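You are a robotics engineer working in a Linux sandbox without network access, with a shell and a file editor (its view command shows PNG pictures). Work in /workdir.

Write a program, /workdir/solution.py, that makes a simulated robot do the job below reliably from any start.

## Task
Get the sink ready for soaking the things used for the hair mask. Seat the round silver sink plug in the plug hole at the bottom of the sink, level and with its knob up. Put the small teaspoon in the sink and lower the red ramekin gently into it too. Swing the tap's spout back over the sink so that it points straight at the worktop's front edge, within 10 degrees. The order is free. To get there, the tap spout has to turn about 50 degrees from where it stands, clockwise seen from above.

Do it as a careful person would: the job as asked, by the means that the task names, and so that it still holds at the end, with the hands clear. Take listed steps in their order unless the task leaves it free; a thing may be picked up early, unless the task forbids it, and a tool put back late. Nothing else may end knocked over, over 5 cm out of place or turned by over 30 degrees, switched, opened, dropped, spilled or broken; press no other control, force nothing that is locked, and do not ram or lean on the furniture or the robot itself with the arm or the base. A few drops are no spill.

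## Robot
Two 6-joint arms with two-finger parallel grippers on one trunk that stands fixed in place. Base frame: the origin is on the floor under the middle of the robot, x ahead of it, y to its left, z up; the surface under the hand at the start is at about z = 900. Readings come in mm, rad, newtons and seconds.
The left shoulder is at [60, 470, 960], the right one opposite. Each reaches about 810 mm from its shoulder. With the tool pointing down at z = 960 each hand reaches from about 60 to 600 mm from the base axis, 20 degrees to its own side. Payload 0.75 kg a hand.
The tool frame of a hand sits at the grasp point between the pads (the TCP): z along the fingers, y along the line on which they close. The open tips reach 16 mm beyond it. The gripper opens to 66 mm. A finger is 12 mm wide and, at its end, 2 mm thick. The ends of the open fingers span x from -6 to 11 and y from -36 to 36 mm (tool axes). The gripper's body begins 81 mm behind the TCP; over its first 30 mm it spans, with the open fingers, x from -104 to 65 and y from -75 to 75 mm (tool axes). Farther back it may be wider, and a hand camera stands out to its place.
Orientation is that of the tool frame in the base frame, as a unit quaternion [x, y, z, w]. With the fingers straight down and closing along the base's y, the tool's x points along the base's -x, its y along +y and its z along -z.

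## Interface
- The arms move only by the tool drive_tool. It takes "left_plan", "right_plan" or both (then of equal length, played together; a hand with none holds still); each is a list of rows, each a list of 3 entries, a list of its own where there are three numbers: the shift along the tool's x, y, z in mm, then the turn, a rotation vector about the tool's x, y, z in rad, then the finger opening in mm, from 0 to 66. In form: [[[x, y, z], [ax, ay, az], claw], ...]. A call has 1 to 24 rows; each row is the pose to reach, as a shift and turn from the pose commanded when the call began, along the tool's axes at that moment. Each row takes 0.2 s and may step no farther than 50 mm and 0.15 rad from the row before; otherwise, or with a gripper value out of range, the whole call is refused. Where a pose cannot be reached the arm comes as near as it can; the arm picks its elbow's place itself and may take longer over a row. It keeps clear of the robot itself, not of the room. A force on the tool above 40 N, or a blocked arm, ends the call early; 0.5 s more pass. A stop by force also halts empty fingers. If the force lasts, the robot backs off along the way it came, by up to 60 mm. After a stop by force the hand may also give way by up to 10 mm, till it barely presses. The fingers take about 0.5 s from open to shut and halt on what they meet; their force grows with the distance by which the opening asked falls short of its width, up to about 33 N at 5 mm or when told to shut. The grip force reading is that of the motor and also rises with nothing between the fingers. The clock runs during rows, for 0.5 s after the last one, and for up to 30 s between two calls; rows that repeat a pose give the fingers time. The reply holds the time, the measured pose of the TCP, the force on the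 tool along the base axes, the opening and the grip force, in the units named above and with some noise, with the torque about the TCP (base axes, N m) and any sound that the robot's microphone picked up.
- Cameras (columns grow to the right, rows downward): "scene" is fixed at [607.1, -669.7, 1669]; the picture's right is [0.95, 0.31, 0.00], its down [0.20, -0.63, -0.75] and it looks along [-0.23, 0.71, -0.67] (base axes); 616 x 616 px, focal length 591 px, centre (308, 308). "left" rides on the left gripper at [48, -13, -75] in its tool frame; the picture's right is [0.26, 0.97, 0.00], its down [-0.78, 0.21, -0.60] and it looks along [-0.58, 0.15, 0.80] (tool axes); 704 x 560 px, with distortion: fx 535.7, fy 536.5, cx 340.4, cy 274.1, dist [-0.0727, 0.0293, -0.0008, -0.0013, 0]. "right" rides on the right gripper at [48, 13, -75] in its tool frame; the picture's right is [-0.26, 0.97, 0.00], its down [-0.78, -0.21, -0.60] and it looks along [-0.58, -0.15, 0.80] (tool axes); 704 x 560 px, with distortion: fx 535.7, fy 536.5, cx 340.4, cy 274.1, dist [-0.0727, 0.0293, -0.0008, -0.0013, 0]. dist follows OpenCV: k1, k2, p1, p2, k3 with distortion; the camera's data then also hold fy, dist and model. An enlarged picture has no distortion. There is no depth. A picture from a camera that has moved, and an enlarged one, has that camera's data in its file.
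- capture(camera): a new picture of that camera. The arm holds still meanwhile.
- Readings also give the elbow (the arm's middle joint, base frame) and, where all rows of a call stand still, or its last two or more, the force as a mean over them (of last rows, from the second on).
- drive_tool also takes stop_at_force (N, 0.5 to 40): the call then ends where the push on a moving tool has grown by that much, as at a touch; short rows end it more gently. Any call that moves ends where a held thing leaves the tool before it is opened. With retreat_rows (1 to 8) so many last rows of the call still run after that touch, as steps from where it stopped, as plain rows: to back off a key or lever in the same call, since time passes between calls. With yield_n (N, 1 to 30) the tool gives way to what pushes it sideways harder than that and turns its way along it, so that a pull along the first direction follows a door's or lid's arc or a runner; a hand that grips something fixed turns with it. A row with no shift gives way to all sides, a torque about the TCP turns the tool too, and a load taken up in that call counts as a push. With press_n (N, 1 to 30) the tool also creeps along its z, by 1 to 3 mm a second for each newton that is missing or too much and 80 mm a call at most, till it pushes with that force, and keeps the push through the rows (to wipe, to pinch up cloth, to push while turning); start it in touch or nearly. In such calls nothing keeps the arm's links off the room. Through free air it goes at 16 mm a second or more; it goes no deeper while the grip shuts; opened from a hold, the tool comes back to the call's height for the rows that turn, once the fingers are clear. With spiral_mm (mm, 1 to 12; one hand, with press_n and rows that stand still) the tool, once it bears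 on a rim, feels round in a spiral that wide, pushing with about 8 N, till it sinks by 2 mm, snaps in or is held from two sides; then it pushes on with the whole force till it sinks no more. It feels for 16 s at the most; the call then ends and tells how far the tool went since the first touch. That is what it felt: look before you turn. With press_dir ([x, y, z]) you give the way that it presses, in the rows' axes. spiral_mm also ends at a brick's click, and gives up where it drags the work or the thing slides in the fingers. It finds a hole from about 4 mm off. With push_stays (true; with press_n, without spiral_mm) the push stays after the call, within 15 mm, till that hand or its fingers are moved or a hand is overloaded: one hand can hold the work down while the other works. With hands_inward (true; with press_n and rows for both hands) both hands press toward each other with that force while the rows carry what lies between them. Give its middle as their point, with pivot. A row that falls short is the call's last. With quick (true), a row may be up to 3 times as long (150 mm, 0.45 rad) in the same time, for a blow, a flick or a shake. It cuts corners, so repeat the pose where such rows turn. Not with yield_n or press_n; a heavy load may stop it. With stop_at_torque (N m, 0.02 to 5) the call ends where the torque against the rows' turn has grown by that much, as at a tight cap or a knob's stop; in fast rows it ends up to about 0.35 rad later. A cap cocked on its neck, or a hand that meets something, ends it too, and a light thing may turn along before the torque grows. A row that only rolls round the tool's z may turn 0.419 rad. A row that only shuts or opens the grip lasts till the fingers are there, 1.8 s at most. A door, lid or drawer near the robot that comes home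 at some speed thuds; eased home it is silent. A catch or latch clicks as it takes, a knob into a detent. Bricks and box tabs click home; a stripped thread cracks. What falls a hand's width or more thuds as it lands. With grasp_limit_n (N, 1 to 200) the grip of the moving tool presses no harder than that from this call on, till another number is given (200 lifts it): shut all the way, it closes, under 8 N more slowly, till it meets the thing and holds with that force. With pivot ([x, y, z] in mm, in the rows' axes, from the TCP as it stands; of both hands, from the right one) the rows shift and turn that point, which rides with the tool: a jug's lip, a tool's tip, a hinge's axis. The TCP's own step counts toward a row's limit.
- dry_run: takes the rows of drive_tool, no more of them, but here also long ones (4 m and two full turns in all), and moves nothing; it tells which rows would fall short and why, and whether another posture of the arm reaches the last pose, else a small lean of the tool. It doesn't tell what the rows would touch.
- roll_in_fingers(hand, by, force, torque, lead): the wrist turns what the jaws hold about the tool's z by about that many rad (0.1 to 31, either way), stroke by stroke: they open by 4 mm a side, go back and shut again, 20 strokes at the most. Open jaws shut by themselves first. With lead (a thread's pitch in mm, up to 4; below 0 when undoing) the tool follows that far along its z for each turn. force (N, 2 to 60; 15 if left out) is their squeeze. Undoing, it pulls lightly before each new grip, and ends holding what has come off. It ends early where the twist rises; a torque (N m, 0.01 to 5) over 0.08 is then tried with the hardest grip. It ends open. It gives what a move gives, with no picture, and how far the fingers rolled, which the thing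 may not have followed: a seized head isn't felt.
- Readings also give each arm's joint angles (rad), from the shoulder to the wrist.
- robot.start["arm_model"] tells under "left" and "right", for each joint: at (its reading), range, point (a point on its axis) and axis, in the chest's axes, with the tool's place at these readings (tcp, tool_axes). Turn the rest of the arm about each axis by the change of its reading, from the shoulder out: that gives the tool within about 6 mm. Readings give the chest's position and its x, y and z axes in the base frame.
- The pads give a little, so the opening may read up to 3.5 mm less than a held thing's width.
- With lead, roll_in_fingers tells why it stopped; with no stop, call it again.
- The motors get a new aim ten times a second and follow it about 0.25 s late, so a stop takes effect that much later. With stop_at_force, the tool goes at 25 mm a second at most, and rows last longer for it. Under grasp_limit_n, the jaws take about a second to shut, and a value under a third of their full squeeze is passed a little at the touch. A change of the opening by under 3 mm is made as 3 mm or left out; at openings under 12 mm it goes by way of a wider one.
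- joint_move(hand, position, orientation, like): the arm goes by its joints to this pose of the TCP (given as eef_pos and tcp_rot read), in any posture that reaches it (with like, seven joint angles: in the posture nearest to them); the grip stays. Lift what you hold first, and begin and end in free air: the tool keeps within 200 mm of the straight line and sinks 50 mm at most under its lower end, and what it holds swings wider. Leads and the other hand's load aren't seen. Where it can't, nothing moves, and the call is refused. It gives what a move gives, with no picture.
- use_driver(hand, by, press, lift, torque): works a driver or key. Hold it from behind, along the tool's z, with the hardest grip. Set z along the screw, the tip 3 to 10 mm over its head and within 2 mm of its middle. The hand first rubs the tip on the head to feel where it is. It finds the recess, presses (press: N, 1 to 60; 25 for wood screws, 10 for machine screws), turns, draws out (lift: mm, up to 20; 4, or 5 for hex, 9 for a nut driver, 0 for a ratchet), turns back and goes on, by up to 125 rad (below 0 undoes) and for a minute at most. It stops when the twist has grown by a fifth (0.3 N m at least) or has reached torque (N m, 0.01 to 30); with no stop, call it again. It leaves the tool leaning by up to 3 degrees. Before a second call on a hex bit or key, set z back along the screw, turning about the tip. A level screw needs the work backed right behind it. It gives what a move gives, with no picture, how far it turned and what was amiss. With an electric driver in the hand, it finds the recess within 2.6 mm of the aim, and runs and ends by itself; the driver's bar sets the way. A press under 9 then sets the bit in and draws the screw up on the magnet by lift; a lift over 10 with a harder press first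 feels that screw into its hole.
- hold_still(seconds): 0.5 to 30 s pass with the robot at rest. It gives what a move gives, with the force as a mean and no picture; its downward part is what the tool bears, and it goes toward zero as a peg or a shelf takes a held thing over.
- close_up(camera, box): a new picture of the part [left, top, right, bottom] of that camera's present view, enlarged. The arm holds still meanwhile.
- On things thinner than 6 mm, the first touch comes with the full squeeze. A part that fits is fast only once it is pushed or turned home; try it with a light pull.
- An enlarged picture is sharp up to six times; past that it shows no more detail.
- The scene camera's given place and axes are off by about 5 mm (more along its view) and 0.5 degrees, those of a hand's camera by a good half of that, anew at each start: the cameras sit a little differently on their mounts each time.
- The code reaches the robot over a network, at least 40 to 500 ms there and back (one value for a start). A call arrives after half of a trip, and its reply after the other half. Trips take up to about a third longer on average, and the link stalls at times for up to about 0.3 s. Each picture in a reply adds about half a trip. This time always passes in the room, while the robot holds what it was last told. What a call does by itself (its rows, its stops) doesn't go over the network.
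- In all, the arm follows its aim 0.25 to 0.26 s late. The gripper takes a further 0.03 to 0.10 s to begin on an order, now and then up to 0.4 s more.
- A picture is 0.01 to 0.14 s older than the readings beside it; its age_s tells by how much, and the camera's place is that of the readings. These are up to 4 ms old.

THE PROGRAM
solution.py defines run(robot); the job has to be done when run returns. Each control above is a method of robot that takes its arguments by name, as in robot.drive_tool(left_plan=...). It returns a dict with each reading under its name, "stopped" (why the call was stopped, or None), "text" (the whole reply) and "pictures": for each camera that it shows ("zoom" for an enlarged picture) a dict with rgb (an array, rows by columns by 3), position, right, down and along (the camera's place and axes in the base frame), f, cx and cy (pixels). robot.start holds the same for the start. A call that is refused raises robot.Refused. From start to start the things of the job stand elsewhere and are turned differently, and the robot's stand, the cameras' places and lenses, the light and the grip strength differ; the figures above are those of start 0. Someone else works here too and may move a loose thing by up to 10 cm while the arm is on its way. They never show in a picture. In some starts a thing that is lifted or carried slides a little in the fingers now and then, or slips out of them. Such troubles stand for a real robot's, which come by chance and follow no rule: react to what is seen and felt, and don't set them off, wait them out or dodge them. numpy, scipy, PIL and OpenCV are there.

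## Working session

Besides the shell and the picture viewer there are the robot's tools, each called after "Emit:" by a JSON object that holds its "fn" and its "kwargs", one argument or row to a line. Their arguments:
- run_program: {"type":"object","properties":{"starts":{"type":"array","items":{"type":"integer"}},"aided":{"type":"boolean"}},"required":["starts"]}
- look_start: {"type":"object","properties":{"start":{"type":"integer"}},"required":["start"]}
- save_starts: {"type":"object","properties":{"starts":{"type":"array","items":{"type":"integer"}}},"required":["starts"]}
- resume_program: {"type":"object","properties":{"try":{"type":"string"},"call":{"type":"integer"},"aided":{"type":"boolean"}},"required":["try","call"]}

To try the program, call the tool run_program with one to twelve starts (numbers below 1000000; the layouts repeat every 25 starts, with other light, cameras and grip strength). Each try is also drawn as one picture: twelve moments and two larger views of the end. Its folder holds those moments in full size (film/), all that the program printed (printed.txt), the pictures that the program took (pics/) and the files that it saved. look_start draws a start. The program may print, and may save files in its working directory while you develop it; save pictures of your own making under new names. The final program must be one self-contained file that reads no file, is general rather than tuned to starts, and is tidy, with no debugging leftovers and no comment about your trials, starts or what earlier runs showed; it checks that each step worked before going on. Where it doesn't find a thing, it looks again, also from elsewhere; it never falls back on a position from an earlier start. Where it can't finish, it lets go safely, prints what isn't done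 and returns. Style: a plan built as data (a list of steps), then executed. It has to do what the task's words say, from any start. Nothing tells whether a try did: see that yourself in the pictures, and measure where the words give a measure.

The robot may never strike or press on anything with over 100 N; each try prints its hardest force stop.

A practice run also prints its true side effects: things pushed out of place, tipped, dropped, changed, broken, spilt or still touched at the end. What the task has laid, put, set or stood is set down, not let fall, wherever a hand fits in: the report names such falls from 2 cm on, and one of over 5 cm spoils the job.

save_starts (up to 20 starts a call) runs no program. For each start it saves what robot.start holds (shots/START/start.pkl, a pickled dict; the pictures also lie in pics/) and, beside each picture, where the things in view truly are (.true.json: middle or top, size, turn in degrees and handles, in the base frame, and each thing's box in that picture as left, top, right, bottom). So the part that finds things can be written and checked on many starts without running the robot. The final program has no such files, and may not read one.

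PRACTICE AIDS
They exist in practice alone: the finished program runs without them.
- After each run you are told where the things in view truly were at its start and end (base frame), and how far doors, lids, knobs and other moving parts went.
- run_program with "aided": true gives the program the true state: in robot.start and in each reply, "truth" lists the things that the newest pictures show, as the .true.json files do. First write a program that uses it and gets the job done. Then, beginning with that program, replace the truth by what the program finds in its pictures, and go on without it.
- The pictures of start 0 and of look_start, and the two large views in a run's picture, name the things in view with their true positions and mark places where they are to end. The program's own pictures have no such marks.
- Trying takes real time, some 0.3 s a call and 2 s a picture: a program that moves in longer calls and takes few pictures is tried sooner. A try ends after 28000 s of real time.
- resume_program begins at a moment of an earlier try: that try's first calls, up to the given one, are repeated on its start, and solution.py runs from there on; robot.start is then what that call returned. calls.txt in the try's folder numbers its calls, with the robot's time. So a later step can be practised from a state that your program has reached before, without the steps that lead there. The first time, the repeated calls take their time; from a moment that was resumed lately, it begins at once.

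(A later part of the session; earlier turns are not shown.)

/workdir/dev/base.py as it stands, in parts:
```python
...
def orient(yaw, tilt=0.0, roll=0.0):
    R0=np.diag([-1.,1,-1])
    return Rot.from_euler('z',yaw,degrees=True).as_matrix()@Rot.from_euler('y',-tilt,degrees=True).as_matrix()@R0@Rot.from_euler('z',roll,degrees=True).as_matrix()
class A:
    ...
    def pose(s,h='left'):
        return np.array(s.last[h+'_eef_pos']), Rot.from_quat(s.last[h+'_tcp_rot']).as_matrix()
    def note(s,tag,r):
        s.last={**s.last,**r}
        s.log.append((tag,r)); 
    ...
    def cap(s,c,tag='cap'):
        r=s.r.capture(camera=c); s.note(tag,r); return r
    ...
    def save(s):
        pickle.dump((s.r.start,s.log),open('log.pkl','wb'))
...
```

Emit:
{"fn": "run_program", "kwargs": {
  "starts": [0],
  "aided": true
}}

```text
start 0: the program ran to its end; ended at 27 s after 22 calls; force stops 0; side effects: none; picture: runs/003_start0/film.png
truly, at the start (base frame, mm): plug middle [268.0, 77.0, 913.0], turned 179.0 degrees; kitchen sink plug hole top [575.0, 278.0, 730.0], turned -90.0 degrees; teaspoon middle [290.0, 211.0, 907.0], turned 68.0 degrees; sink bowl middle [547.0, 278.0, 742.0], turned -90.0 degrees; ramekin middle [368.0, -95.0, 923.0], turned 171.0 degrees; tap spout middle [730.0, 218.0, 1172.0], turned to 50.0 degrees (shut 0.0, open 60.0); dish brush middle [420.0, 625.0, 920.0], turned 2.0 degrees; ramekin middle [550.0, -375.0, 923.0], turned -90.0 degrees; silicone spatula middle [518.0, -590.0, 906.0], turned -87.0 degrees; kitchen scale tare button middle [523.0, -281.0, 919.0], slid to -0.0 (shut 0.0, open 2.0); egg bowl middle [675.0, -490.0, 934.0], turned -90.0 degrees; egg middle [680.0, -469.0, 927.0], turned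 84.0 degrees; egg middle [680.0, -510.0, 928.0], turned -83.0 degrees
truly, at the end (base frame, mm): plug middle [268.0, 77.0, 913.0], turned 179.0 degrees; kitchen sink plug hole top [575.0, 278.0, 730.0], turned -90.0 degrees; teaspoon middle [290.0, 211.0, 907.0], turned 68.0 degrees; sink bowl middle [547.0, 278.0, 742.0], turned -90.0 degrees; ramekin middle [368.0, -95.0, 923.0], turned 171.0 degrees; tap spout middle [730.0, 218.0, 1172.0], turned to 50.0 degrees (shut 0.0, open 60.0); tap lever middle [780.0, 218.0, 972.0], turned to 0.0 degrees (shut 0.0, open 40.0); ramekin middle [550.0, -375.0, 923.0], turned -90.0 degrees; dish brush middle [420.0, 625.0, 920.0], turned 2.0 degrees; silicone spatula middle [518.0, -590.0, 906.0], turned -87.0 degrees; kitchen scale tare button middle [523.0, -281.0, 919.0], slid to -0.0 (shut 0.0, open 2.0); sponge middle [650.0, 615.0, 916.0]; egg bowl middle [675.0, -490.0, 934.0], turned -90.0 degrees; egg middle [680.0, -469.0, 927.0], turned 84.0 degrees; egg middle [680.0, -510.0, 928.0], turned -83.0 degrees
truly, parts that move: tap spout turns from 0 (shut) to 60 (open) degrees: 50 at the start, 50 to 50 on the way, 50 at the end; kitchen scale tare button slides from 0 (shut) to 2 (open) mm: -0 at the start, -0 to -0 on the way, -0 at the end; tap lever turns from 0 (shut) to 40 (open) degrees: 0 at the start, 0 to 0 on the way, 0 at the end
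t_top_z': [900.0, 927.0], 'handles': [[268.0, 77.0, 922.0]]}, {'name': 'kitchen sink plug hole', 'top': [575.0, 278.0, 730.0], 'size': [24.0, 24.0], 'yaw': -90.0}, {'name': 'teaspoon', 'centre': [290.0, 211.0, 907.0], 'size': [140.0, 29.0, 14.0], 'yaw': 68.0, 'tilt': 0, 'foot_top_z': [900.0, 914.0], 'handles': [[283.0, 193.0, 907.0]]}, {'name': 'sink bowl', 'centre': [547.0, 278.0, 742.0], 'size': [468.0, 381.0, 316.0], 'yaw': -90.0, 'tilt': 0, 'foot_top_z': [584.0, 900.0]}, {'name': 'ramekin', 'centre': [368.0, -95.0, 923.0], 'size': [90.0, 88.0, 46.0], 'yaw': 171.0, 'tilt': 0, 'foot_top_z': [900.0, 946.0]}, {'name': 'tap spout', 'centre': [730.0, 218.0, 1172.0], 'handles': [[658.0, 132.0, 1136.0]], 'moves': 'turns', 'axis': [0.0, 0.0, 1.0], 'pivot': [780.0, 278.0, 992.0], 'now': 50.0, 'shut_open': [0.0, 60.0]}, {'name': 'ramekin', 'centre': [550.0, -375.0, 923.0], 'size': [90.0, 88.0, 46.0], 'yaw': -90.0, 'tilt': 0, 'foot_top_z': [900.0, 946.0]}, {'name': 'silicone spatula', 'centre': [518.0, -590.0, 906.0], 'size': [266.0, 54.0, 13.0], 'yaw': -87.0, 'tilt': 0, 'foot_top_z': [900.0, 913.0], 'handles': [[515.0, -541.0, 907.0]]}, {'name': 'kitchen scale tare button', 'centre': [523.0, -281.0, 919.0], 'handles': [[523.0, -281.0, 921.0]], 'moves': 'slides', 'axis': [0.0, 0.0, -1.0], 'now': -0.0, 'shut_open': [0.0, 2.0]}, {'name': 'egg bowl', 'centre': [675.0, -490.0, 934.0], 'size': [150.0, 148.0, 68.0], 'yaw': -90.0, 'tilt': 0, 'foot_top_z': [900.0, 968.0]}, {'name': 'egg', 'centre': [680.0, -469.0, 927.0], 'size': [43.0, 43.0, 57.0], 'yaw': 84.0, 'tilt': 104, 'foot_top_z': [891.0, 964.0]}, {'name': 'egg', 'centre': [680.0, -510.0, 928.0], 'size': [43.0, 43.0, 57.0], 'yaw': -83.0, 'tilt': 96, 'foot_top_z': [898.0, 958.0]}]
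move [ 250  250 1100] err [ 0.3 -1.3 -0.5] [ 0.27 -0.51 -0.05] F [-5.0, 6.7, -4.3] op 66.0 0.1 None [] 6.4
move [262  90 980] err [-1.   0.   2.5] [ 0.24  0.39 -0.26] F [-6.3, 13.3, -2.1] op 66.0 0.1 None [] 9.3
move [262  90 980] err [ 0.5 -4.6  1.7] [-0.69 -0.26 -0.16] F [2.7, -4.1, 5.4] op 66.0 0.1 None [] 10.6
taken
move [275 215 980] err [ 0.2 -0.4 -8.5] [ 0.9   0.84 -0.31] F [8.6, -11.3, 2.4] op 66.0 0.0 None [] 15.3
move [ 450  300 1000] err [-5.6  4.   5.8] [-1.18 -0.72 -0.17] F [-13.9, 5.5, -6.1] op 66.0 0.0 None [] 18.3
move [520 290 860] err [ 1.5 -1.1  0. ] [0.23 0.66 0.55] F [-16.8, 6.1, 1.6] op 66.0 0.0 None [] 21.4
move [ 450  300 1100] err [  3.4   0.9 -16.3] [ 0.46  1.31 -0.04] F [0.2, 0.2, -8.2] op 66.0 0.1 None [] 26.3
```

```bash
cd /workdir; ls -R runs/003_start0 | head -70; cut -c1-400 runs/003_start0/printed.txt | head -60; cat runs/003_start0/calls.txt | cut -c1-200
```

```text
runs/003_start0:
calls.txt
film
film.png
log.pkl
pics
printed.txt
solution.py

runs/003_start0/film:
00_0s.png
01_5s.png
02_5s.png
03_11s.png
04_11s.png
05_12s.png
06_12s.png
07_18s.png
08_18s.png
09_23s.png
10_23s.png
11_27s.png

runs/003_start0/pics:
000_left.json
000_left.png
000_right.json
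000_right.png
000_scene.json
000_scene.png
001_zoom.json
001_zoom.png
002_zoom.json
002_zoom.png
003_zoom.json
003_zoom.png
004_zoom.json
004_zoom.png
008_left.json
008_left.png
012_left.json
012_left.png
013_zoom.json
013_zoom.png
014_scene.json
014_scene.png
015_zoom.json
015_zoom.png
017_left.json
017_left.png
020_left.json
020_left.png
022_left.json
022_left.png
023_zoom.json
023_zoom.png
024_scene.json
024_scene.png
dict_keys(['stopped', 'text', 'clock', 'left_eef_pos', 'left_tcp_rot', 'left_wrist_force', 'left_wrist_torque', 'left_opening', 'left_gripper_force', 'left_joint angles', 'left_elbow', 'right_eef_pos', 'right_tcp_rot', 'right_wrist_force', 'right_wrist_torque', 'right_opening', 'right_gripper_force', 'right_joint angles', 'right_elbow', 'chest position', 'chest axes', 'truth', 'pictures', 'arm_mod
6.84 times; it has an f, cx and cy of its own
{'position': array([ 607.1, -669.7, 1669. ]), 'right': array([0.9518, 0.3068, 0.    ]), 'down': array([ 0.2043, -0.6336, -0.7462]), 'along': array([-0.2289,  0.7102, -0.6658]), 'f': 4043.9, 'cx': 650.2, 'cy': 232.7, 'age_s': 0.132, 'rgb': (616, 616, 3)}
move [ 250  250 1100] err [-0.7  2.8 -0.5] [0.82 0.12 0.46] F [-6.9, 8.1, -7.3] op 66.0 0.0 None [] 5.2
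clock: 5.2
left_eef_pos: [249.3, 252.8, 1099.5]
left_tcp_rot: [0.419, 0.908, 0.006, -0.004]
left_wrist_force: [-6.9, 8.1, -7.3]
left_wrist_torque: [0.24, 0.34, 0.02]
left_opening: 66.0
left_gripper_force: 0.0
left_joint angles: [0.86, -0.22, 0.0, 1.679, -0.009, 1.696, -0.005]
left_elbow: [54.9, 475.9, 1265.8]
right_eef_pos: [300.1, -470.3, 1158.2]
right_tcp_rot: [0.003, 1.0, 0.001, -0.003]
right_wrist_force: [-0.8, 1.1, -1.9]
right_wrist_torque: [-0.06, -0.25, -0.08]
right_opening: 66.0
right_gripper_force: 0.0
right_joint angles: [-0.003, -0.337, 0.0, 1.585, 0.002, 1.902, 0.002]
right_elbow: [17.0, -470.0, 1263.1]
left joints allow a turn about the tool's z of: [2.967, -2.967]
chest position: [-0.1, -0.1, 960.1]
chest axes: [[1.0, 0.0, 0.0], [0.0, 1.0, 0.0], [0.0, 0.0, 1.0]]
[{'name': 'plug', 'centre': [268.0, 77.0, 913.0], 'size': [68.0, 68.0, 27.0], 'yaw': 179.0, 'tilt': 0, 'foot_top_z': [900.0, 927.0], 'handles': [[268.0, 77.0, 922.0]]}, {'name': 'kitchen sink plug hole', 'top': [575.0, 278.0, 730.0], 'size': [24.0, 24.0], 'yaw': -90.0}, {'name': 'teaspoon', 'centre': [290.0, 211.0, 907.0], 'size': [140.0, 29.0, 14.0], 'yaw': 68.0, 'tilt': 0, 'foot_top_z': [900.0, 
move [ 250  250 1100] err [ 0.3 -1.3 -0.5] [ 0.27 -0.51 -0.05] F [-5.0, 6.7, -4.3] op 66.0 0.1 None [] 6.4
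move [262  90 980] err [-1.   0.   2.5] [ 0.24  0.39 -0.26] F [-6.3, 13.3, -2.1] op 66.0 0.1 None [] 9.3
move [262  90 980] err [ 0.5 -4.6  1.7] [-0.69 -0.26 -0.16] F [2.7, -4.1, 5.4] op 66.0 0.1 None [] 10.6
taken
move [275 215 980] err [ 0.2 -0.4 -8.5] [ 0.9   0.84 -0.31] F [8.6, -11.3, 2.4] op 66.0 0.0 None [] 15.3
move [ 450  300 1000] err [-5.6  4.   5.8] [-1.18 -0.72 -0.17] F [-13.9, 5.5, -6.1] op 66.0 0.0 None [] 18.3
move [520 290 860] err [ 1.5 -1.1  0. ] [0.23 0.66 0.55] F [-16.8, 6.1, 1.6] op 66.0 0.0 None [] 21.4
move [ 450  300 1100] err [  3.4   0.9 -16.3] [ 0.46  1.31 -0.04] F [0.2, 0.2, -8.2] op 66.0 0.1 None [] 26.3
1 0.3 s close_up
2 0.9 s close_up
3 1.6 s close_up
4 2.4 s close_up
5 5.2 s drive_tool
6 6.4 s drive_tool
7 6.8 s capture
8 9.3 s drive_tool
9 10.6 s drive_tool
10 11.1 s capture
11 11.8 s close_up
12 12.4 s capture
13 13.1 s close_up
14 15.3 s drive_tool
15 15.8 s capture
16 18.3 s drive_tool
17 18.8 s capture
18 21.4 s drive_tool
19 21.9 s capture
20 22.7 s close_up
21 23.4 s capture
22 26.3 s drive_tool
```

```bash
cd /workdir && cat > dev/mont.py <<'E'
import sys
from PIL import Image
out=sys.argv[1]; cols=int(sys.argv[2]); w=int(sys.argv[3]); fs=sys.argv[4:]
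ims=[Image.open(f).convert('RGB') for f in fs]
ims=[i.resize((w,int(i.height*w/i.width)),Image.LANCZOS) for i in ims]
h=max(i.height for i in ims)
M=Image.new('RGB',(w*cols,h*((len(ims)+cols-1)//cols)))
for k,i in enumerate(ims): M.paste(i,((k%cols)*w,(k//cols)*h))
M.save(out)
E
cd runs/003_start0/pics; python3 /workdir/dev/mont.py /tmp/a.png 3 560 001_zoom.png 002_zoom.png 003_zoom.png 004_zoom.png 015_zoom.png 024_scene.png;  python3 /workdir/dev/mont.py /tmp/b.png 3 600 008_left.png 012_left.png 013_zoom.png 017_left.png 022_left.png 023_zoom.png
```

```text
(no output)
```

View /tmp/a.png

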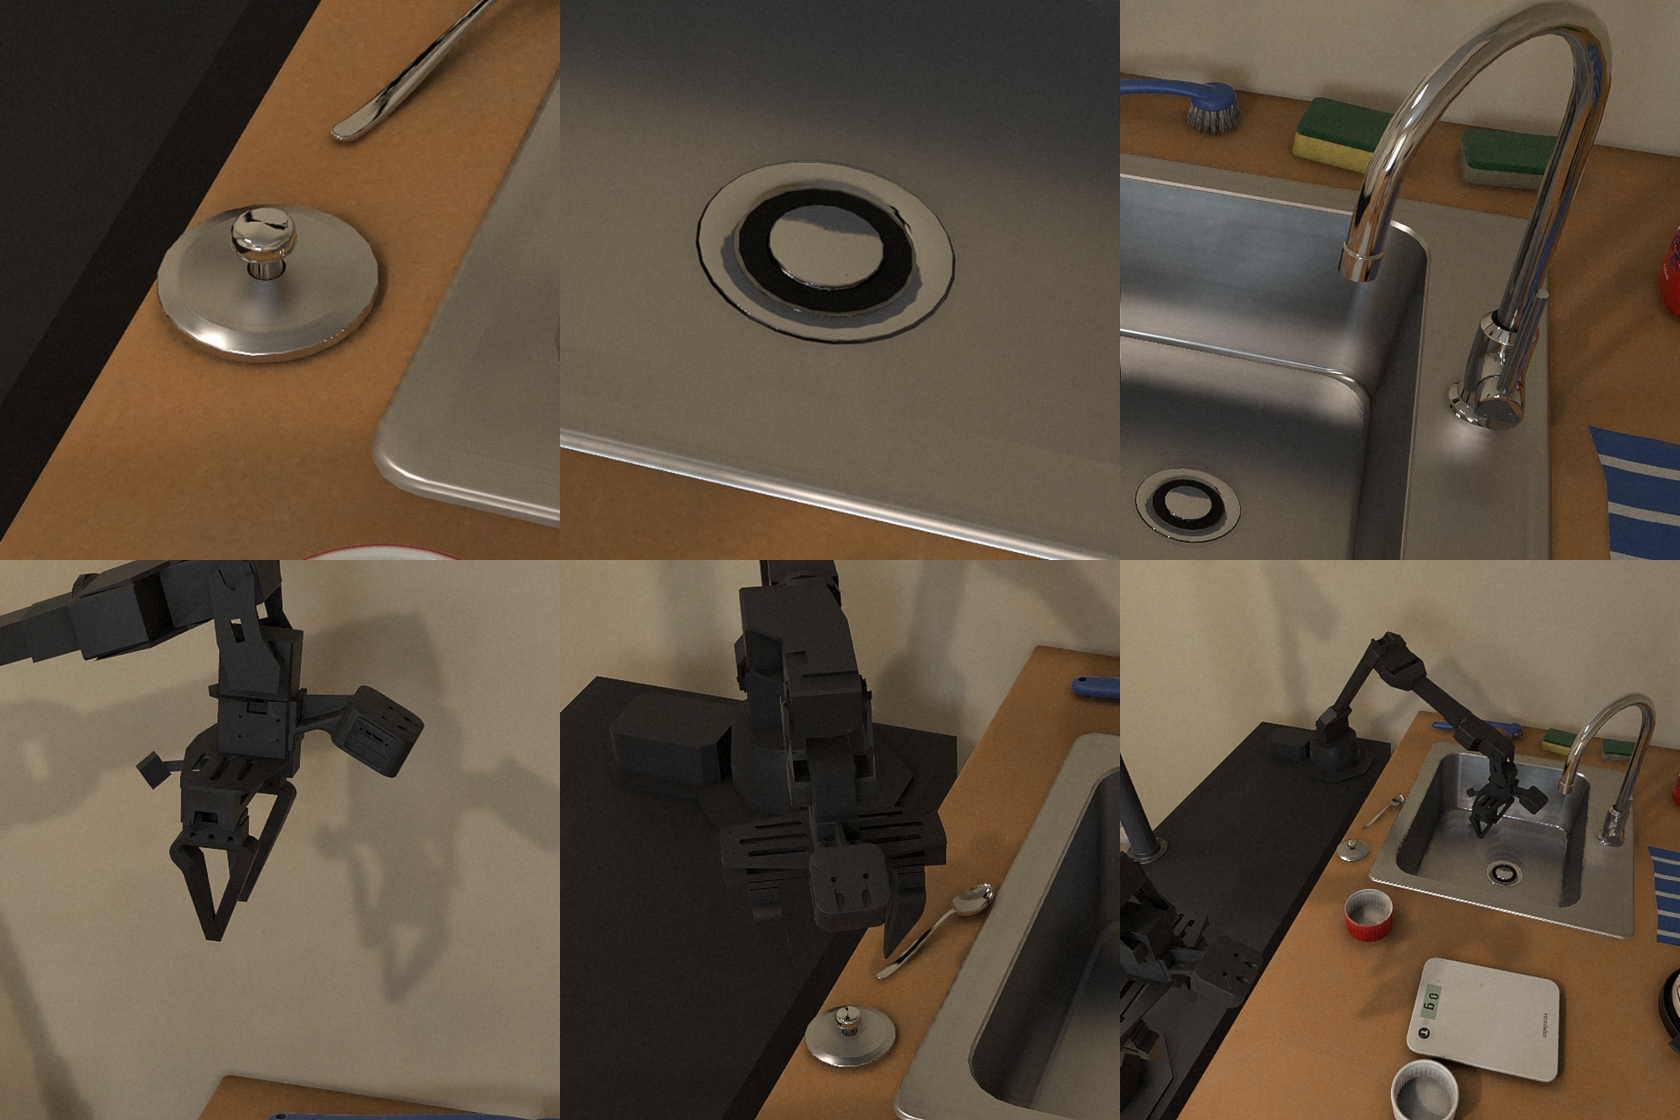

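View /tmp/b.png

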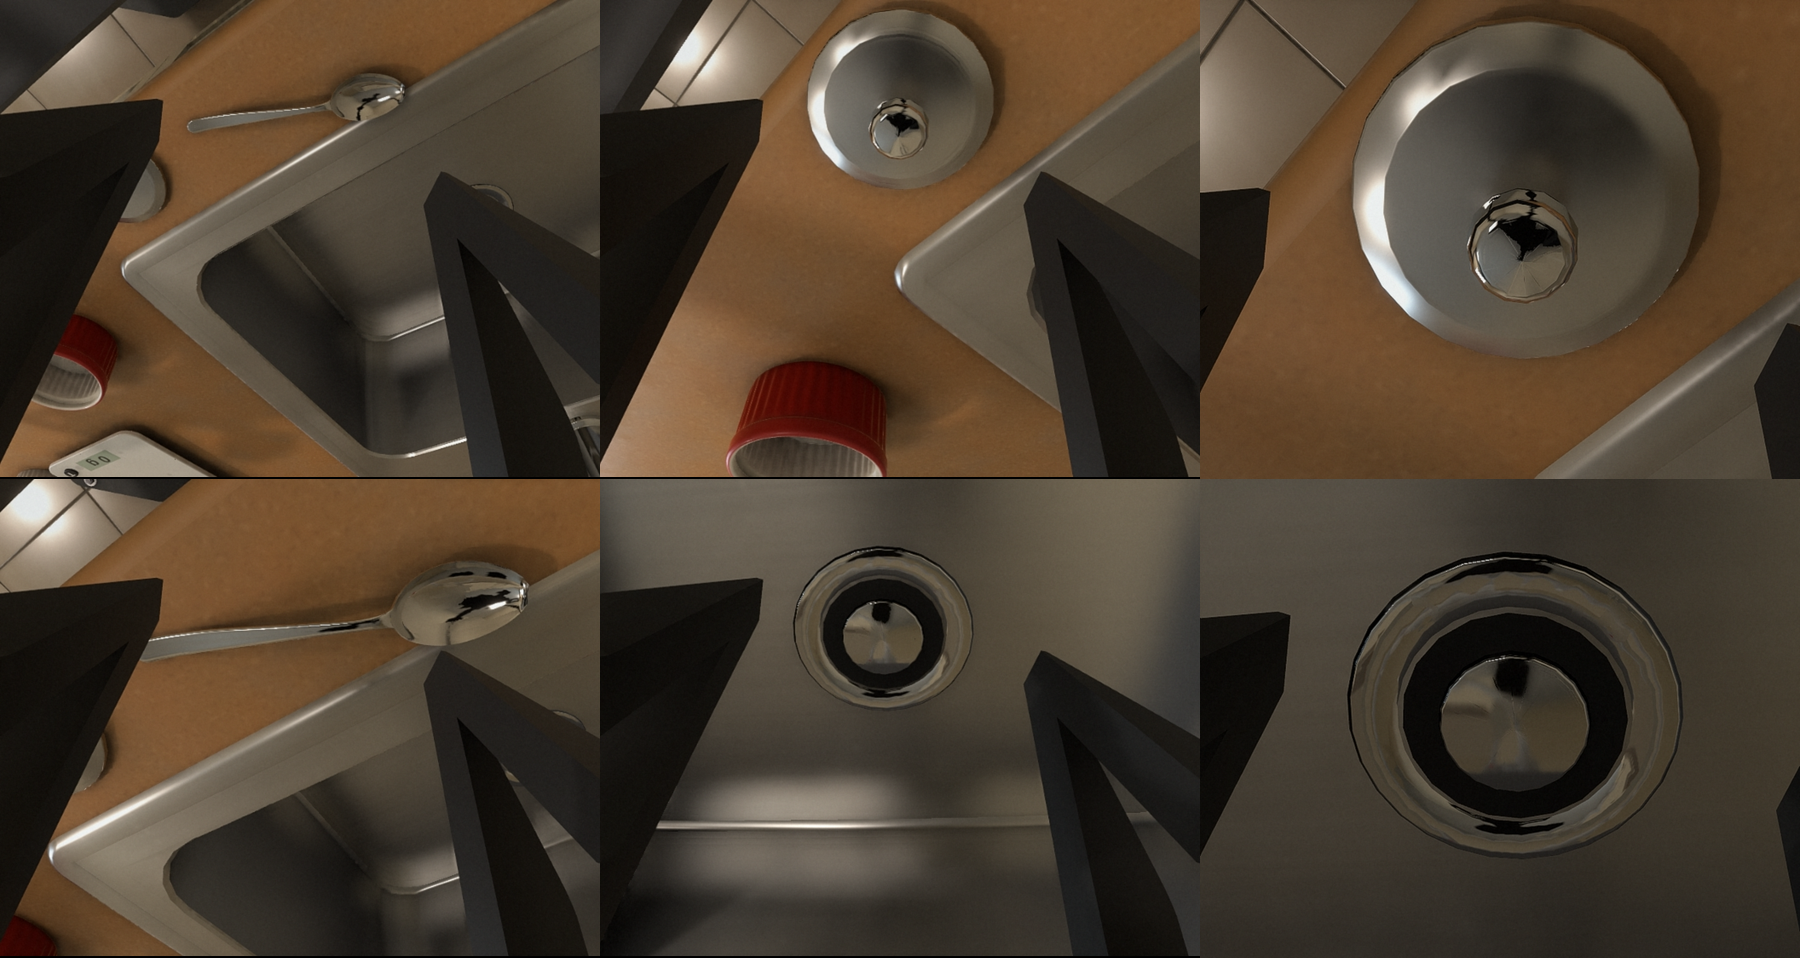

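```bash
cd /workdir && cat > dev/rect.py <<'E'
import pickle,json,numpy as np,cv2
def projc(c,P):
    d=np.asarray(P,float)-c['position']
    x,y,z=d@c['right'],d@c['down'],d@c['along']
    x=x/z;y=y/z
    if 'dist' in c and c['dist'] is not None:
        k1,k2,p1,p2,k3=c['dist']; r2=x*x+y*y; g=1+k1*r2+k2*r2*r2+k3*r2**3
        x,y=x*g+2*p1*x*y+p2*(r2+2*x*x),y*g+p1*(r2+2*y*y)+2*p2*x*y
    return np.stack([c['cx']+c['f']*x,c['cy']+c.get('fy',c['f'])*y],-1)
def rect(c,xs,ys,z):
    X,Y=np.meshgrid(xs,ys); U=projc(c,np.stack([X,Y,X*0+z],-1)).astype(np.float32)
    return cv2.remap(c['rgb'],U[...,0],U[...,1],cv2.INTER_LINEAR)
def truth(i,cam='scene'):
    T={}
    for x in json.load(open(f'/workdir/shots/{i}/pics/000_{cam}.true.json'))['things']: T.setdefault(x['name'],x)
    return T
def start(i): return pickle.load(open(f'/workdir/shots/{i}/start.pkl','rb'))
E
cat > /tmp/a.py <<'E'
import sys; sys.path.insert(0,'/workdir/dev')
from rect import *
ims=[]
for i in range(40):
    s=start(i);T=truth(i); c=s['pictures']['scene']
    h=np.array(T['tap spout']['pivot'])-[205,0,0]
    if i<25: print(i,c['position'],c['f'],np.round(c['along'],2),s['left_eef_pos'],s['pictures']['left']['f'],s['pictures']['left']['cx'],s['pictures']['left']['cy'])
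    ims.append(rect(c,h[0]+np.arange(-400,400),h[1]+np.arange(420,-480,-1),900))
m=np.median(ims,0).astype(np.uint8)
m=np.ascontiguousarray(m)
for x in range(-400,400,50):
    cv2.line(m,(x+400,0),(x+400,12),(255,255,0)); cv2.putText(m,str(x),(x+385,25),0,0.35,(255,255,0))
for y in range(-450,420,50):
    cv2.line(m,(0,420-y),(12,420-y),(255,255,0)); cv2.putText(m,str(y),(14,424-y),0,0.35,(255,255,0))
cv2.imwrite('/tmp/a.png',m[...,::-1])
s,log=pickle.load(open('runs/003_start0/log.pkl','rb'))
for t,r in log:
    if 'left' in r['pictures']:
        c=r['pictures']['left']; print(r['left_eef_pos'],projc(c,[268,77,905]),projc(c,[575,278,730]))
E
python3 /tmp/a.py
```

```text
0 [ 607.1 -669.7 1669. ] 590.8 [-0.23  0.71 -0.67] [300.7, 470.5, 1158.4] 535.7 340.4 274.1
1 [ 643.9 -486.  1846.9] 554.2 [-0.28  0.54 -0.79] [300.6, 470.5, 1158.1] 535.7 340.4 274.1
2 [-199.   391.3 1671.7] 493.0 [ 0.65 -0.38 -0.66] [300.3, 470.4, 1158.1] 535.7 340.4 274.1
3 [-125.8  213.1 1801.5] 444.0 [ 0.62 -0.22 -0.76] [300.6, 470.8, 1158.2] 535.7 340.4 274.1
4 [ 513.1 -862.  2040.8] 846.2 [-0.12  0.72 -0.68] [300.6, 469.6, 1158.6] 535.7 340.4 274.1
5 [ 828.3 -987.1 1747.7] 799.9 [-0.34  0.79 -0.51] [300.2, 470.5, 1158.5] 535.7 340.4 274.1
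6 [-349.9  334.  1538.7] 460.5 [ 0.82 -0.31 -0.49] [300.6, 470.3, 1158.3] 535.7 340.4 274.1
7 [   2.7  420.9 1799. ] 527.8 [ 0.39 -0.44 -0.81] [300.5, 469.6, 1158.0] 535.7 340.4 274.1
8 [ 373.2 -720.9 1670.3] 751.3 [ 0.03  0.83 -0.56] [300.6, 470.2, 1157.6] 535.7 340.4 274.1
9 [ 260.7 -839.2 2041.7] 846.2 [ 0.07  0.7  -0.71] [300.5, 469.6, 1157.8] 535.7 340.4 274.1
10 [-207.4  396.1 1664.1] 493.5 [ 0.66 -0.38 -0.64] [300.4, 470.3, 1158.8] 535.7 340.4 274.1
11 [ 603.5 -679.6 1677.6] 593.8 [-0.23  0.71 -0.67] [300.1, 469.9, 1157.7] 535.7 340.4 274.1
12 [-230.4  227.6 1797.3] 475.2 [ 0.64 -0.21 -0.74] [300.1, 470.2, 1158.1] 535.7 340.4 274.1
13 [-166.6  330.  1771.9] 497.4 [ 0.59 -0.31 -0.75] [300.4, 470.0, 1157.8] 535.7 340.4 274.1
14 [ 624.2  553.1 1792.9] 619.4 [-0.27 -0.48 -0.84] [300.2, 469.7, 1158.2] 535.7 340.4 274.1
15 [ 443.5 -776.4 1575.1] 620.7 [-0.11  0.88 -0.45] [300.0, 470.1, 1158.5] 535.7 340.4 274.1
16 [1008.8  360.3 1656.9] 507.8 [-0.67 -0.27 -0.7 ] [300.2, 470.1, 1158.2] 535.7 340.4 274.1
17 [ 552.9 -773.6 1547.9] 625.5 [-0.19  0.84 -0.5 ] [300.7, 470.1, 1158.3] 535.7 340.4 274.1
18 [ 520.9 -775.  2108.9] 846.2 [-0.12  0.67 -0.73] [300.4, 470.4, 1157.8] 535.7 340.4 274.1
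19 [ 685.1 -725.1 1564.1] 542.7 [-0.35  0.79 -0.5 ] [300.4, 469.9, 1158.3] 535.7 340.4 274.1
20 [-259.5  461.8 1556. ] 619.4 [ 0.69 -0.5  -0.53] [300.6, 469.8, 1158.4] 535.7 340.4 274.1
21 [-354.7  366.  1563.1] 484.9 [ 0.78 -0.33 -0.53] [300.4, 470.2, 1157.7] 535.7 340.4 274.1
22 [ 771.3  479.4 1786.4] 629.2 [-0.44 -0.39 -0.81] [300.6, 470.3, 1157.9] 535.7 340.4 274.1
23 [ 785.  -802.6 1974.6] 770.1 [-0.3   0.62 -0.72] [300.0, 470.1, 1157.7] 535.7 340.4 274.1
24 [ 347.1 -667.4 1707.2] 646.2 [-0.    0.76 -0.65] [300.9, 470.4, 1157.9] 535.7 340.4 274.1Traceback (most recent call last):
  File "/tmp/a.py", line 19, in <module>
    c=r['pictures']['left']; print(r['left_eef_pos'],projc(c,[268,77,905]),projc(c,[575,278,730]))
                                   ~^^^^^^^^^^^^^^^^
KeyError: 'left_eef_pos'
```

View /tmp/a.png

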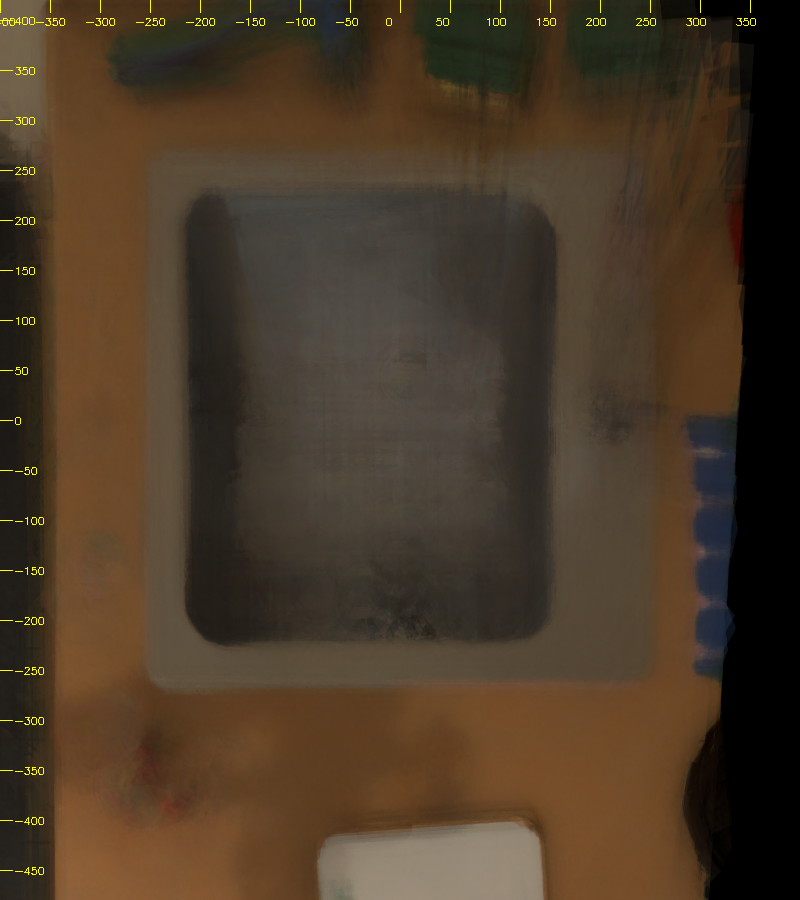

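```bash
cd /workdir && cat > /tmp/a.py <<'E'
import sys; sys.path.insert(0,'/workdir/dev')
from rect import *
s,log=pickle.load(open('runs/003_start0/log.pkl','rb'))
ims=[]
def rr(x0,x1,y0,y1,z):
    P=np.array([[x0,y0,z],[x1,y0,z],[x1,y1,z],[x0,y1,z],[x0,y0,z]],float)
    return np.concatenate([np.linspace(P[i],P[i+1],60) for i in range(4)])
def circ(c,r): 
    a=np.linspace(0,6.283,60); return np.array(c)+r*np.stack([np.cos(a),np.sin(a),0*a],-1)
for t,r in [('s',s)]+log:
    if 'left' in r['pictures']:
        c=r['pictures']['left']; print(r.keys())
        im=c['rgb'].copy()
        for P in [rr(320,825,13,543,902),rr(362,728,53,503,902),circ([268,77,905],34),circ([575,278,730],45),circ([368,-95,946],45),np.linspace([225,-300,900],[225,700,900],200)]:
            d=(P-c['position'])@c['along']
            for u in projc(c,P[d>30]):
                if abs(u).max()<2000: cv2.circle(im,(int(u[0]),int(u[1])),1,(0,255,0),-1)
        for x in r['truth']:
            if 'box' in x: b=x['box']; cv2.rectangle(im,(b[0],b[1]),(b[2],b[3]),(255,0,255))
        ims.append(im)
cv2.imwrite('/tmp/a.png',cv2.resize(np.vstack([np.hstack(ims[:3]),np.hstack(ims[3:6])]),None,fx=.8,fy=.8,interpolation=cv2.INTER_AREA)[...,::-1])
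E
python3 /tmp/a.py
```

```text
dict_keys(['stopped', 'text', 'clock', 'left_eef_pos', 'left_tcp_rot', 'left_wrist_force', 'left_wrist_torque', 'left_opening', 'left_gripper_force', 'left_joint angles', 'left_elbow', 'right_eef_pos', 'right_tcp_rot', 'right_wrist_force', 'right_wrist_torque', 'right_opening', 'right_gripper_force', 'right_joint angles', 'right_elbow', 'chest position', 'chest axes', 'truth', 'pictures', 'arm_model'])
dict_keys(['stopped', 'text', 'taken', 'truth', 'pictures'])
dict_keys(['stopped', 'text', 'taken', 'truth', 'pictures'])
dict_keys(['stopped', 'text', 'taken', 'truth', 'pictures'])
dict_keys(['stopped', 'text', 'taken', 'truth', 'pictures'])
dict_keys(['stopped', 'text', 'taken', 'truth', 'pictures'])
```

View /tmp/a.png

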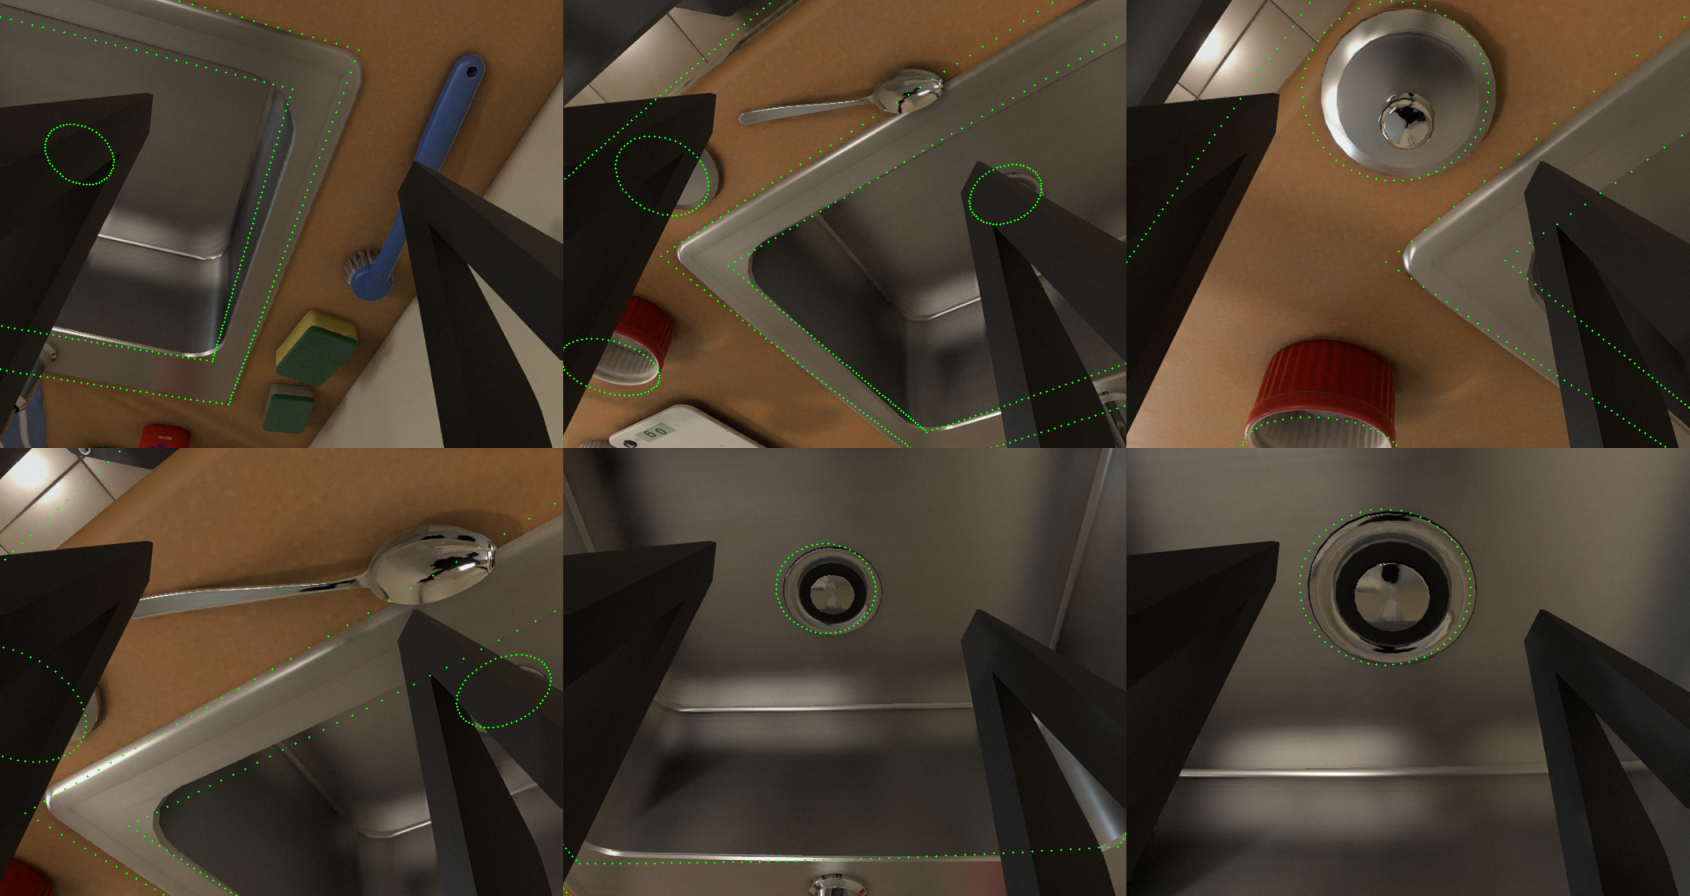

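```bash
cd /workdir && cat > /tmp/a.py <<'E'
import sys; sys.path.insert(0,'/workdir/dev')
from rect import *
ims=[]
def rr(x0,x1,y0,y1,z):
    P=np.array([[x0,y0,z],[x1,y0,z],[x1,y1,z],[x0,y1,z],[x0,y0,z]],float)
    return np.concatenate([np.linspace(P[i],P[i+1],60) for i in range(4)])
for i in range(1,21):
    s=start(i);T=truth(i); c=s['pictures']['left']
    h=np.array(T['tap spout']['pivot'])-[205,0,992]
    im=c['rgb'].copy()
    for P in [h+rr(-255,250,-265,265,902),h+rr(-213,153,-225,225,902)]:
        d=(P-c['position'])@c['along']
        for u in projc(c,P[d>30]):
            if abs(u).max()<2000: cv2.circle(im,(int(u[0]),int(u[1])),2,(0,255,0),-1)
    cv2.putText(im,str(i),(10,40),0,1.4,(255,255,0),2)
    ims.append(im)
cv2.imwrite('/tmp/a.png',cv2.resize(np.vstack([np.hstack(ims[k:k+5]) for k in range(0,20,5)]),None,fx=.5,fy=.5,interpolation=cv2.INTER_AREA)[...,::-1])
E
python3 /tmp/a.py
```

```text
(no output)
```

View /tmp/a.png

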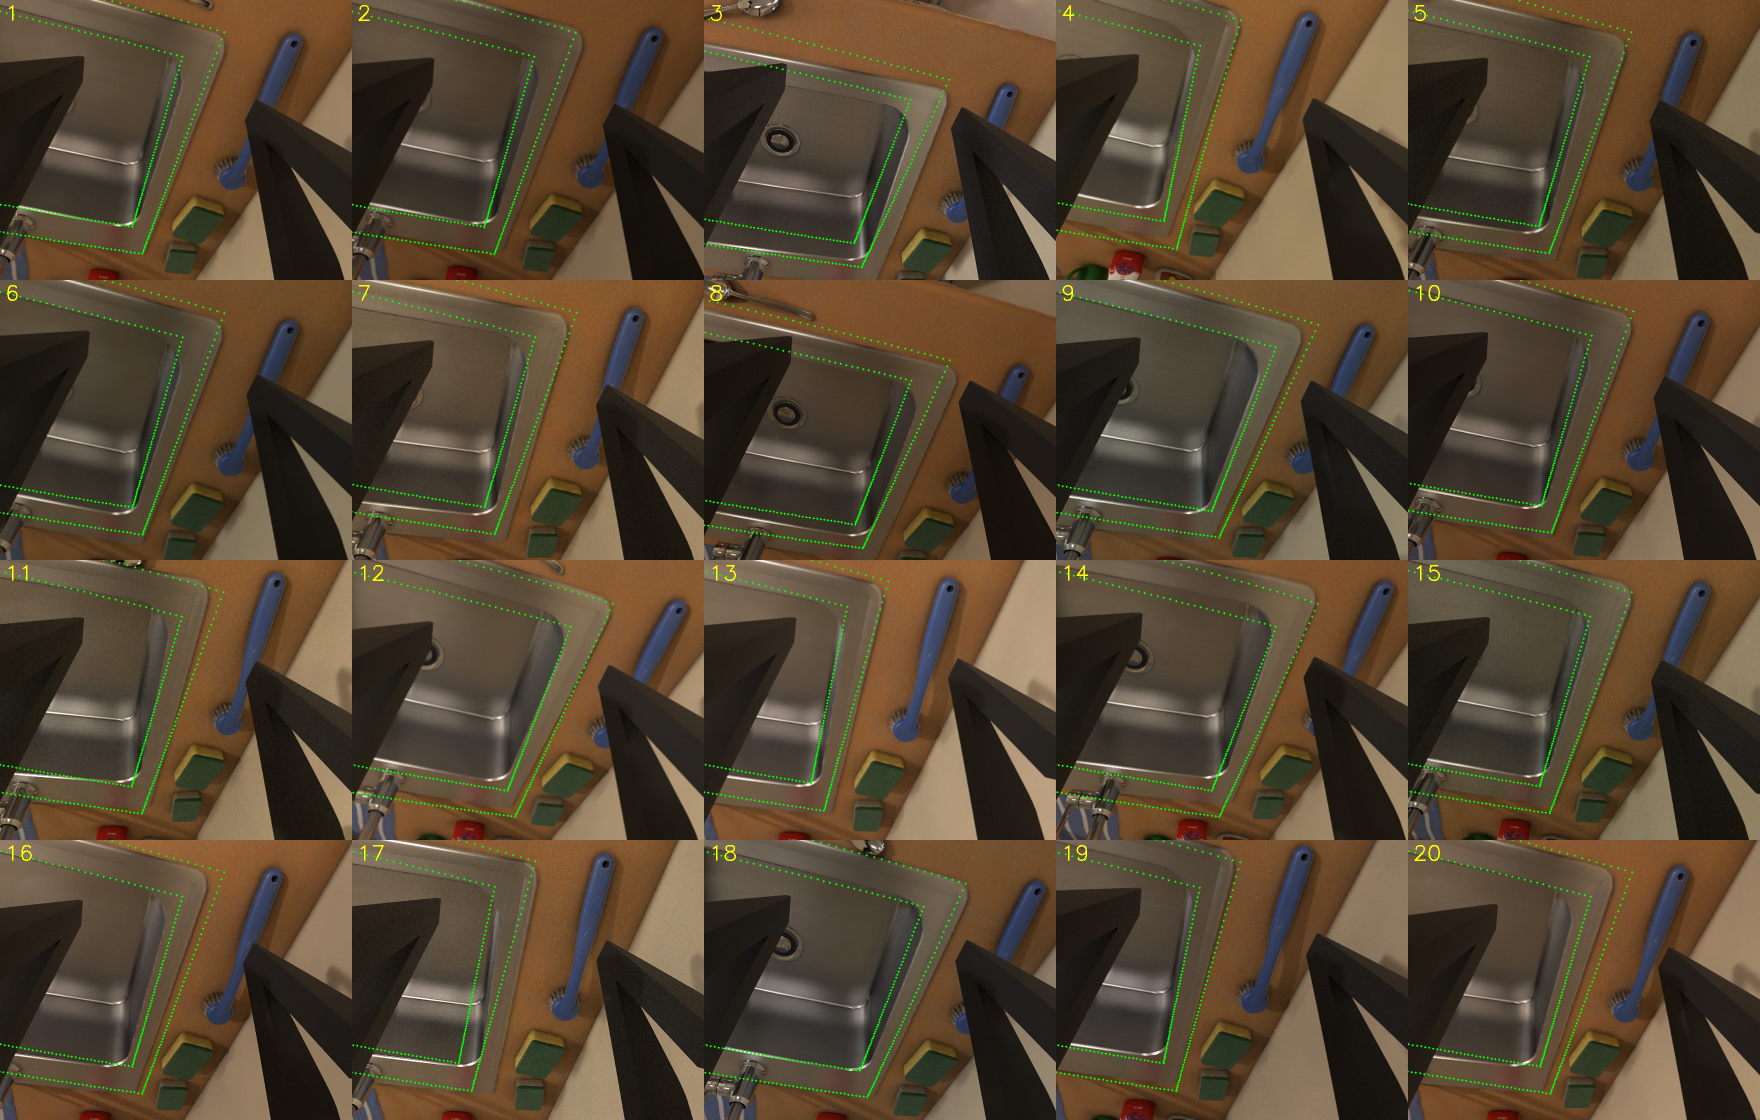

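```bash
cd /workdir && cat > dev/base2.py <<'E'
class B(A):
    def __init__(s,robot):
        super().__init__(robot); s.cmd={h:s.pose(h) for h in('left','right')}
    def rep(s,tag,h='left'):
        p1,R1=s.pose(h); p,R=s.cmd[h]; r=s.last
        print(tag,'cmd',np.round(p,1),'lag',np.round(p1-p,1),np.round(Rot.from_matrix(R1@R.T).as_rotvec(degrees=True),2),'F',r[h+'_wrist_force'],'op',r[h+'_opening'],r[h+'_gripper_force'],r['stopped'],r['clock'])
    def go(s,p,R=None,h='left',op=None,step=30,hold=0,**kw):
        p0,R0=s.cmd[h]; p=np.array(p,float)
        if R is None: R=R0
        if op is not None: s.open[h]=op
        d=R0.T@(p-p0); w=Rot.from_matrix(R0.T@R).as_rotvec()
        n=int(min(24-hold,max(1,np.ceil(np.linalg.norm(d)/step),np.ceil(np.linalg.norm(w)/0.12))))
        rows=[[(d*k/n).tolist(),(w*k/n).tolist(),s.open[h]] for k in range(1,n+1)]
        rows+=[rows[-1]]*hold
        r=s.r.drive_tool(**{h+'_plan':rows},**kw); s.note('move',r); s.cmd[h]=(p,R)
        s.rep('go',h)
        if r['stopped']: print(r['text'][:300]); s.cmd[h]=s.pose(h)
        return r
    def by(s,d,h='left',**kw): return s.go(s.cmd[h][0]+d,h=h,**kw)
    def wait(s,t=0.5):
        s.note('wait',s.r.hold_still(seconds=t)); s.rep('wait')
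E
cat dev/base.py dev/base2.py > solution.py; cat >> solution.py <<'E'
def run(robot):
    a=B(robot)
    a.go([290,420,1000],orient(-12)); a.wait(); a.wait(); a.wait(2)
    for d in [[0,0,0],[0,0,0],[2,0,0],[2,0,0],[2,0,0],[-2,0,0],[-2,0,0],[-2,0,0],[0,2,0],[0,2,0],[0,2,0],[0,-2,0],[0,-2,0],[0,-2,0],[0,0,-2],[0,0,-2],[0,0,-2],[0,0,2],[0,0,2],[0,0,2]]:
        a.by(d)
    a.wait()
    a.go([275,420,945]); a.wait()
    a.cap('left')
    for i in range(14): a.by([0,0,-3])
    a.cap('left')
    a.go([275,420,945]); a.wait()
    a.go([275,420,895],stop_at_force=5,step=4); a.wait()
    a.by([0,0,0]); a.cap('left')
    a.by([0,0,30])
    a.by([0,0,30],op=0,hold=2); a.cap('left')
    a.by([0,0,0],op=20,hold=2); a.cap('left')
    a.by([0,0,0],op=40,hold=2); a.cap('left')
    a.go([450,300,1000],orient(-20),op=66); a.wait()
    a.go([555,285,800],orient(-20)); a.wait(); a.wait()
    for d in [[0,0,0],[2,0,0],[2,0,0],[2,0,0],[-2,0,0],[-2,0,0],[-2,0,0],[0,2,0],[0,2,0],[0,2,0],[0,-2,0],[0,-2,0],[0,-2,0],[0,0,-2],[0,0,-2],[0,0,-2],[0,0,2],[0,0,2],[0,0,2]]:
        a.by(d)
    a.go([520,330,790]); a.go([520,330,730],stop_at_force=5,step=4); a.wait(); a.cap('left')
    a.by([0,0,50])
    a.go([450,300,1000])
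    a.save()
E
```

```text
(no output)
```

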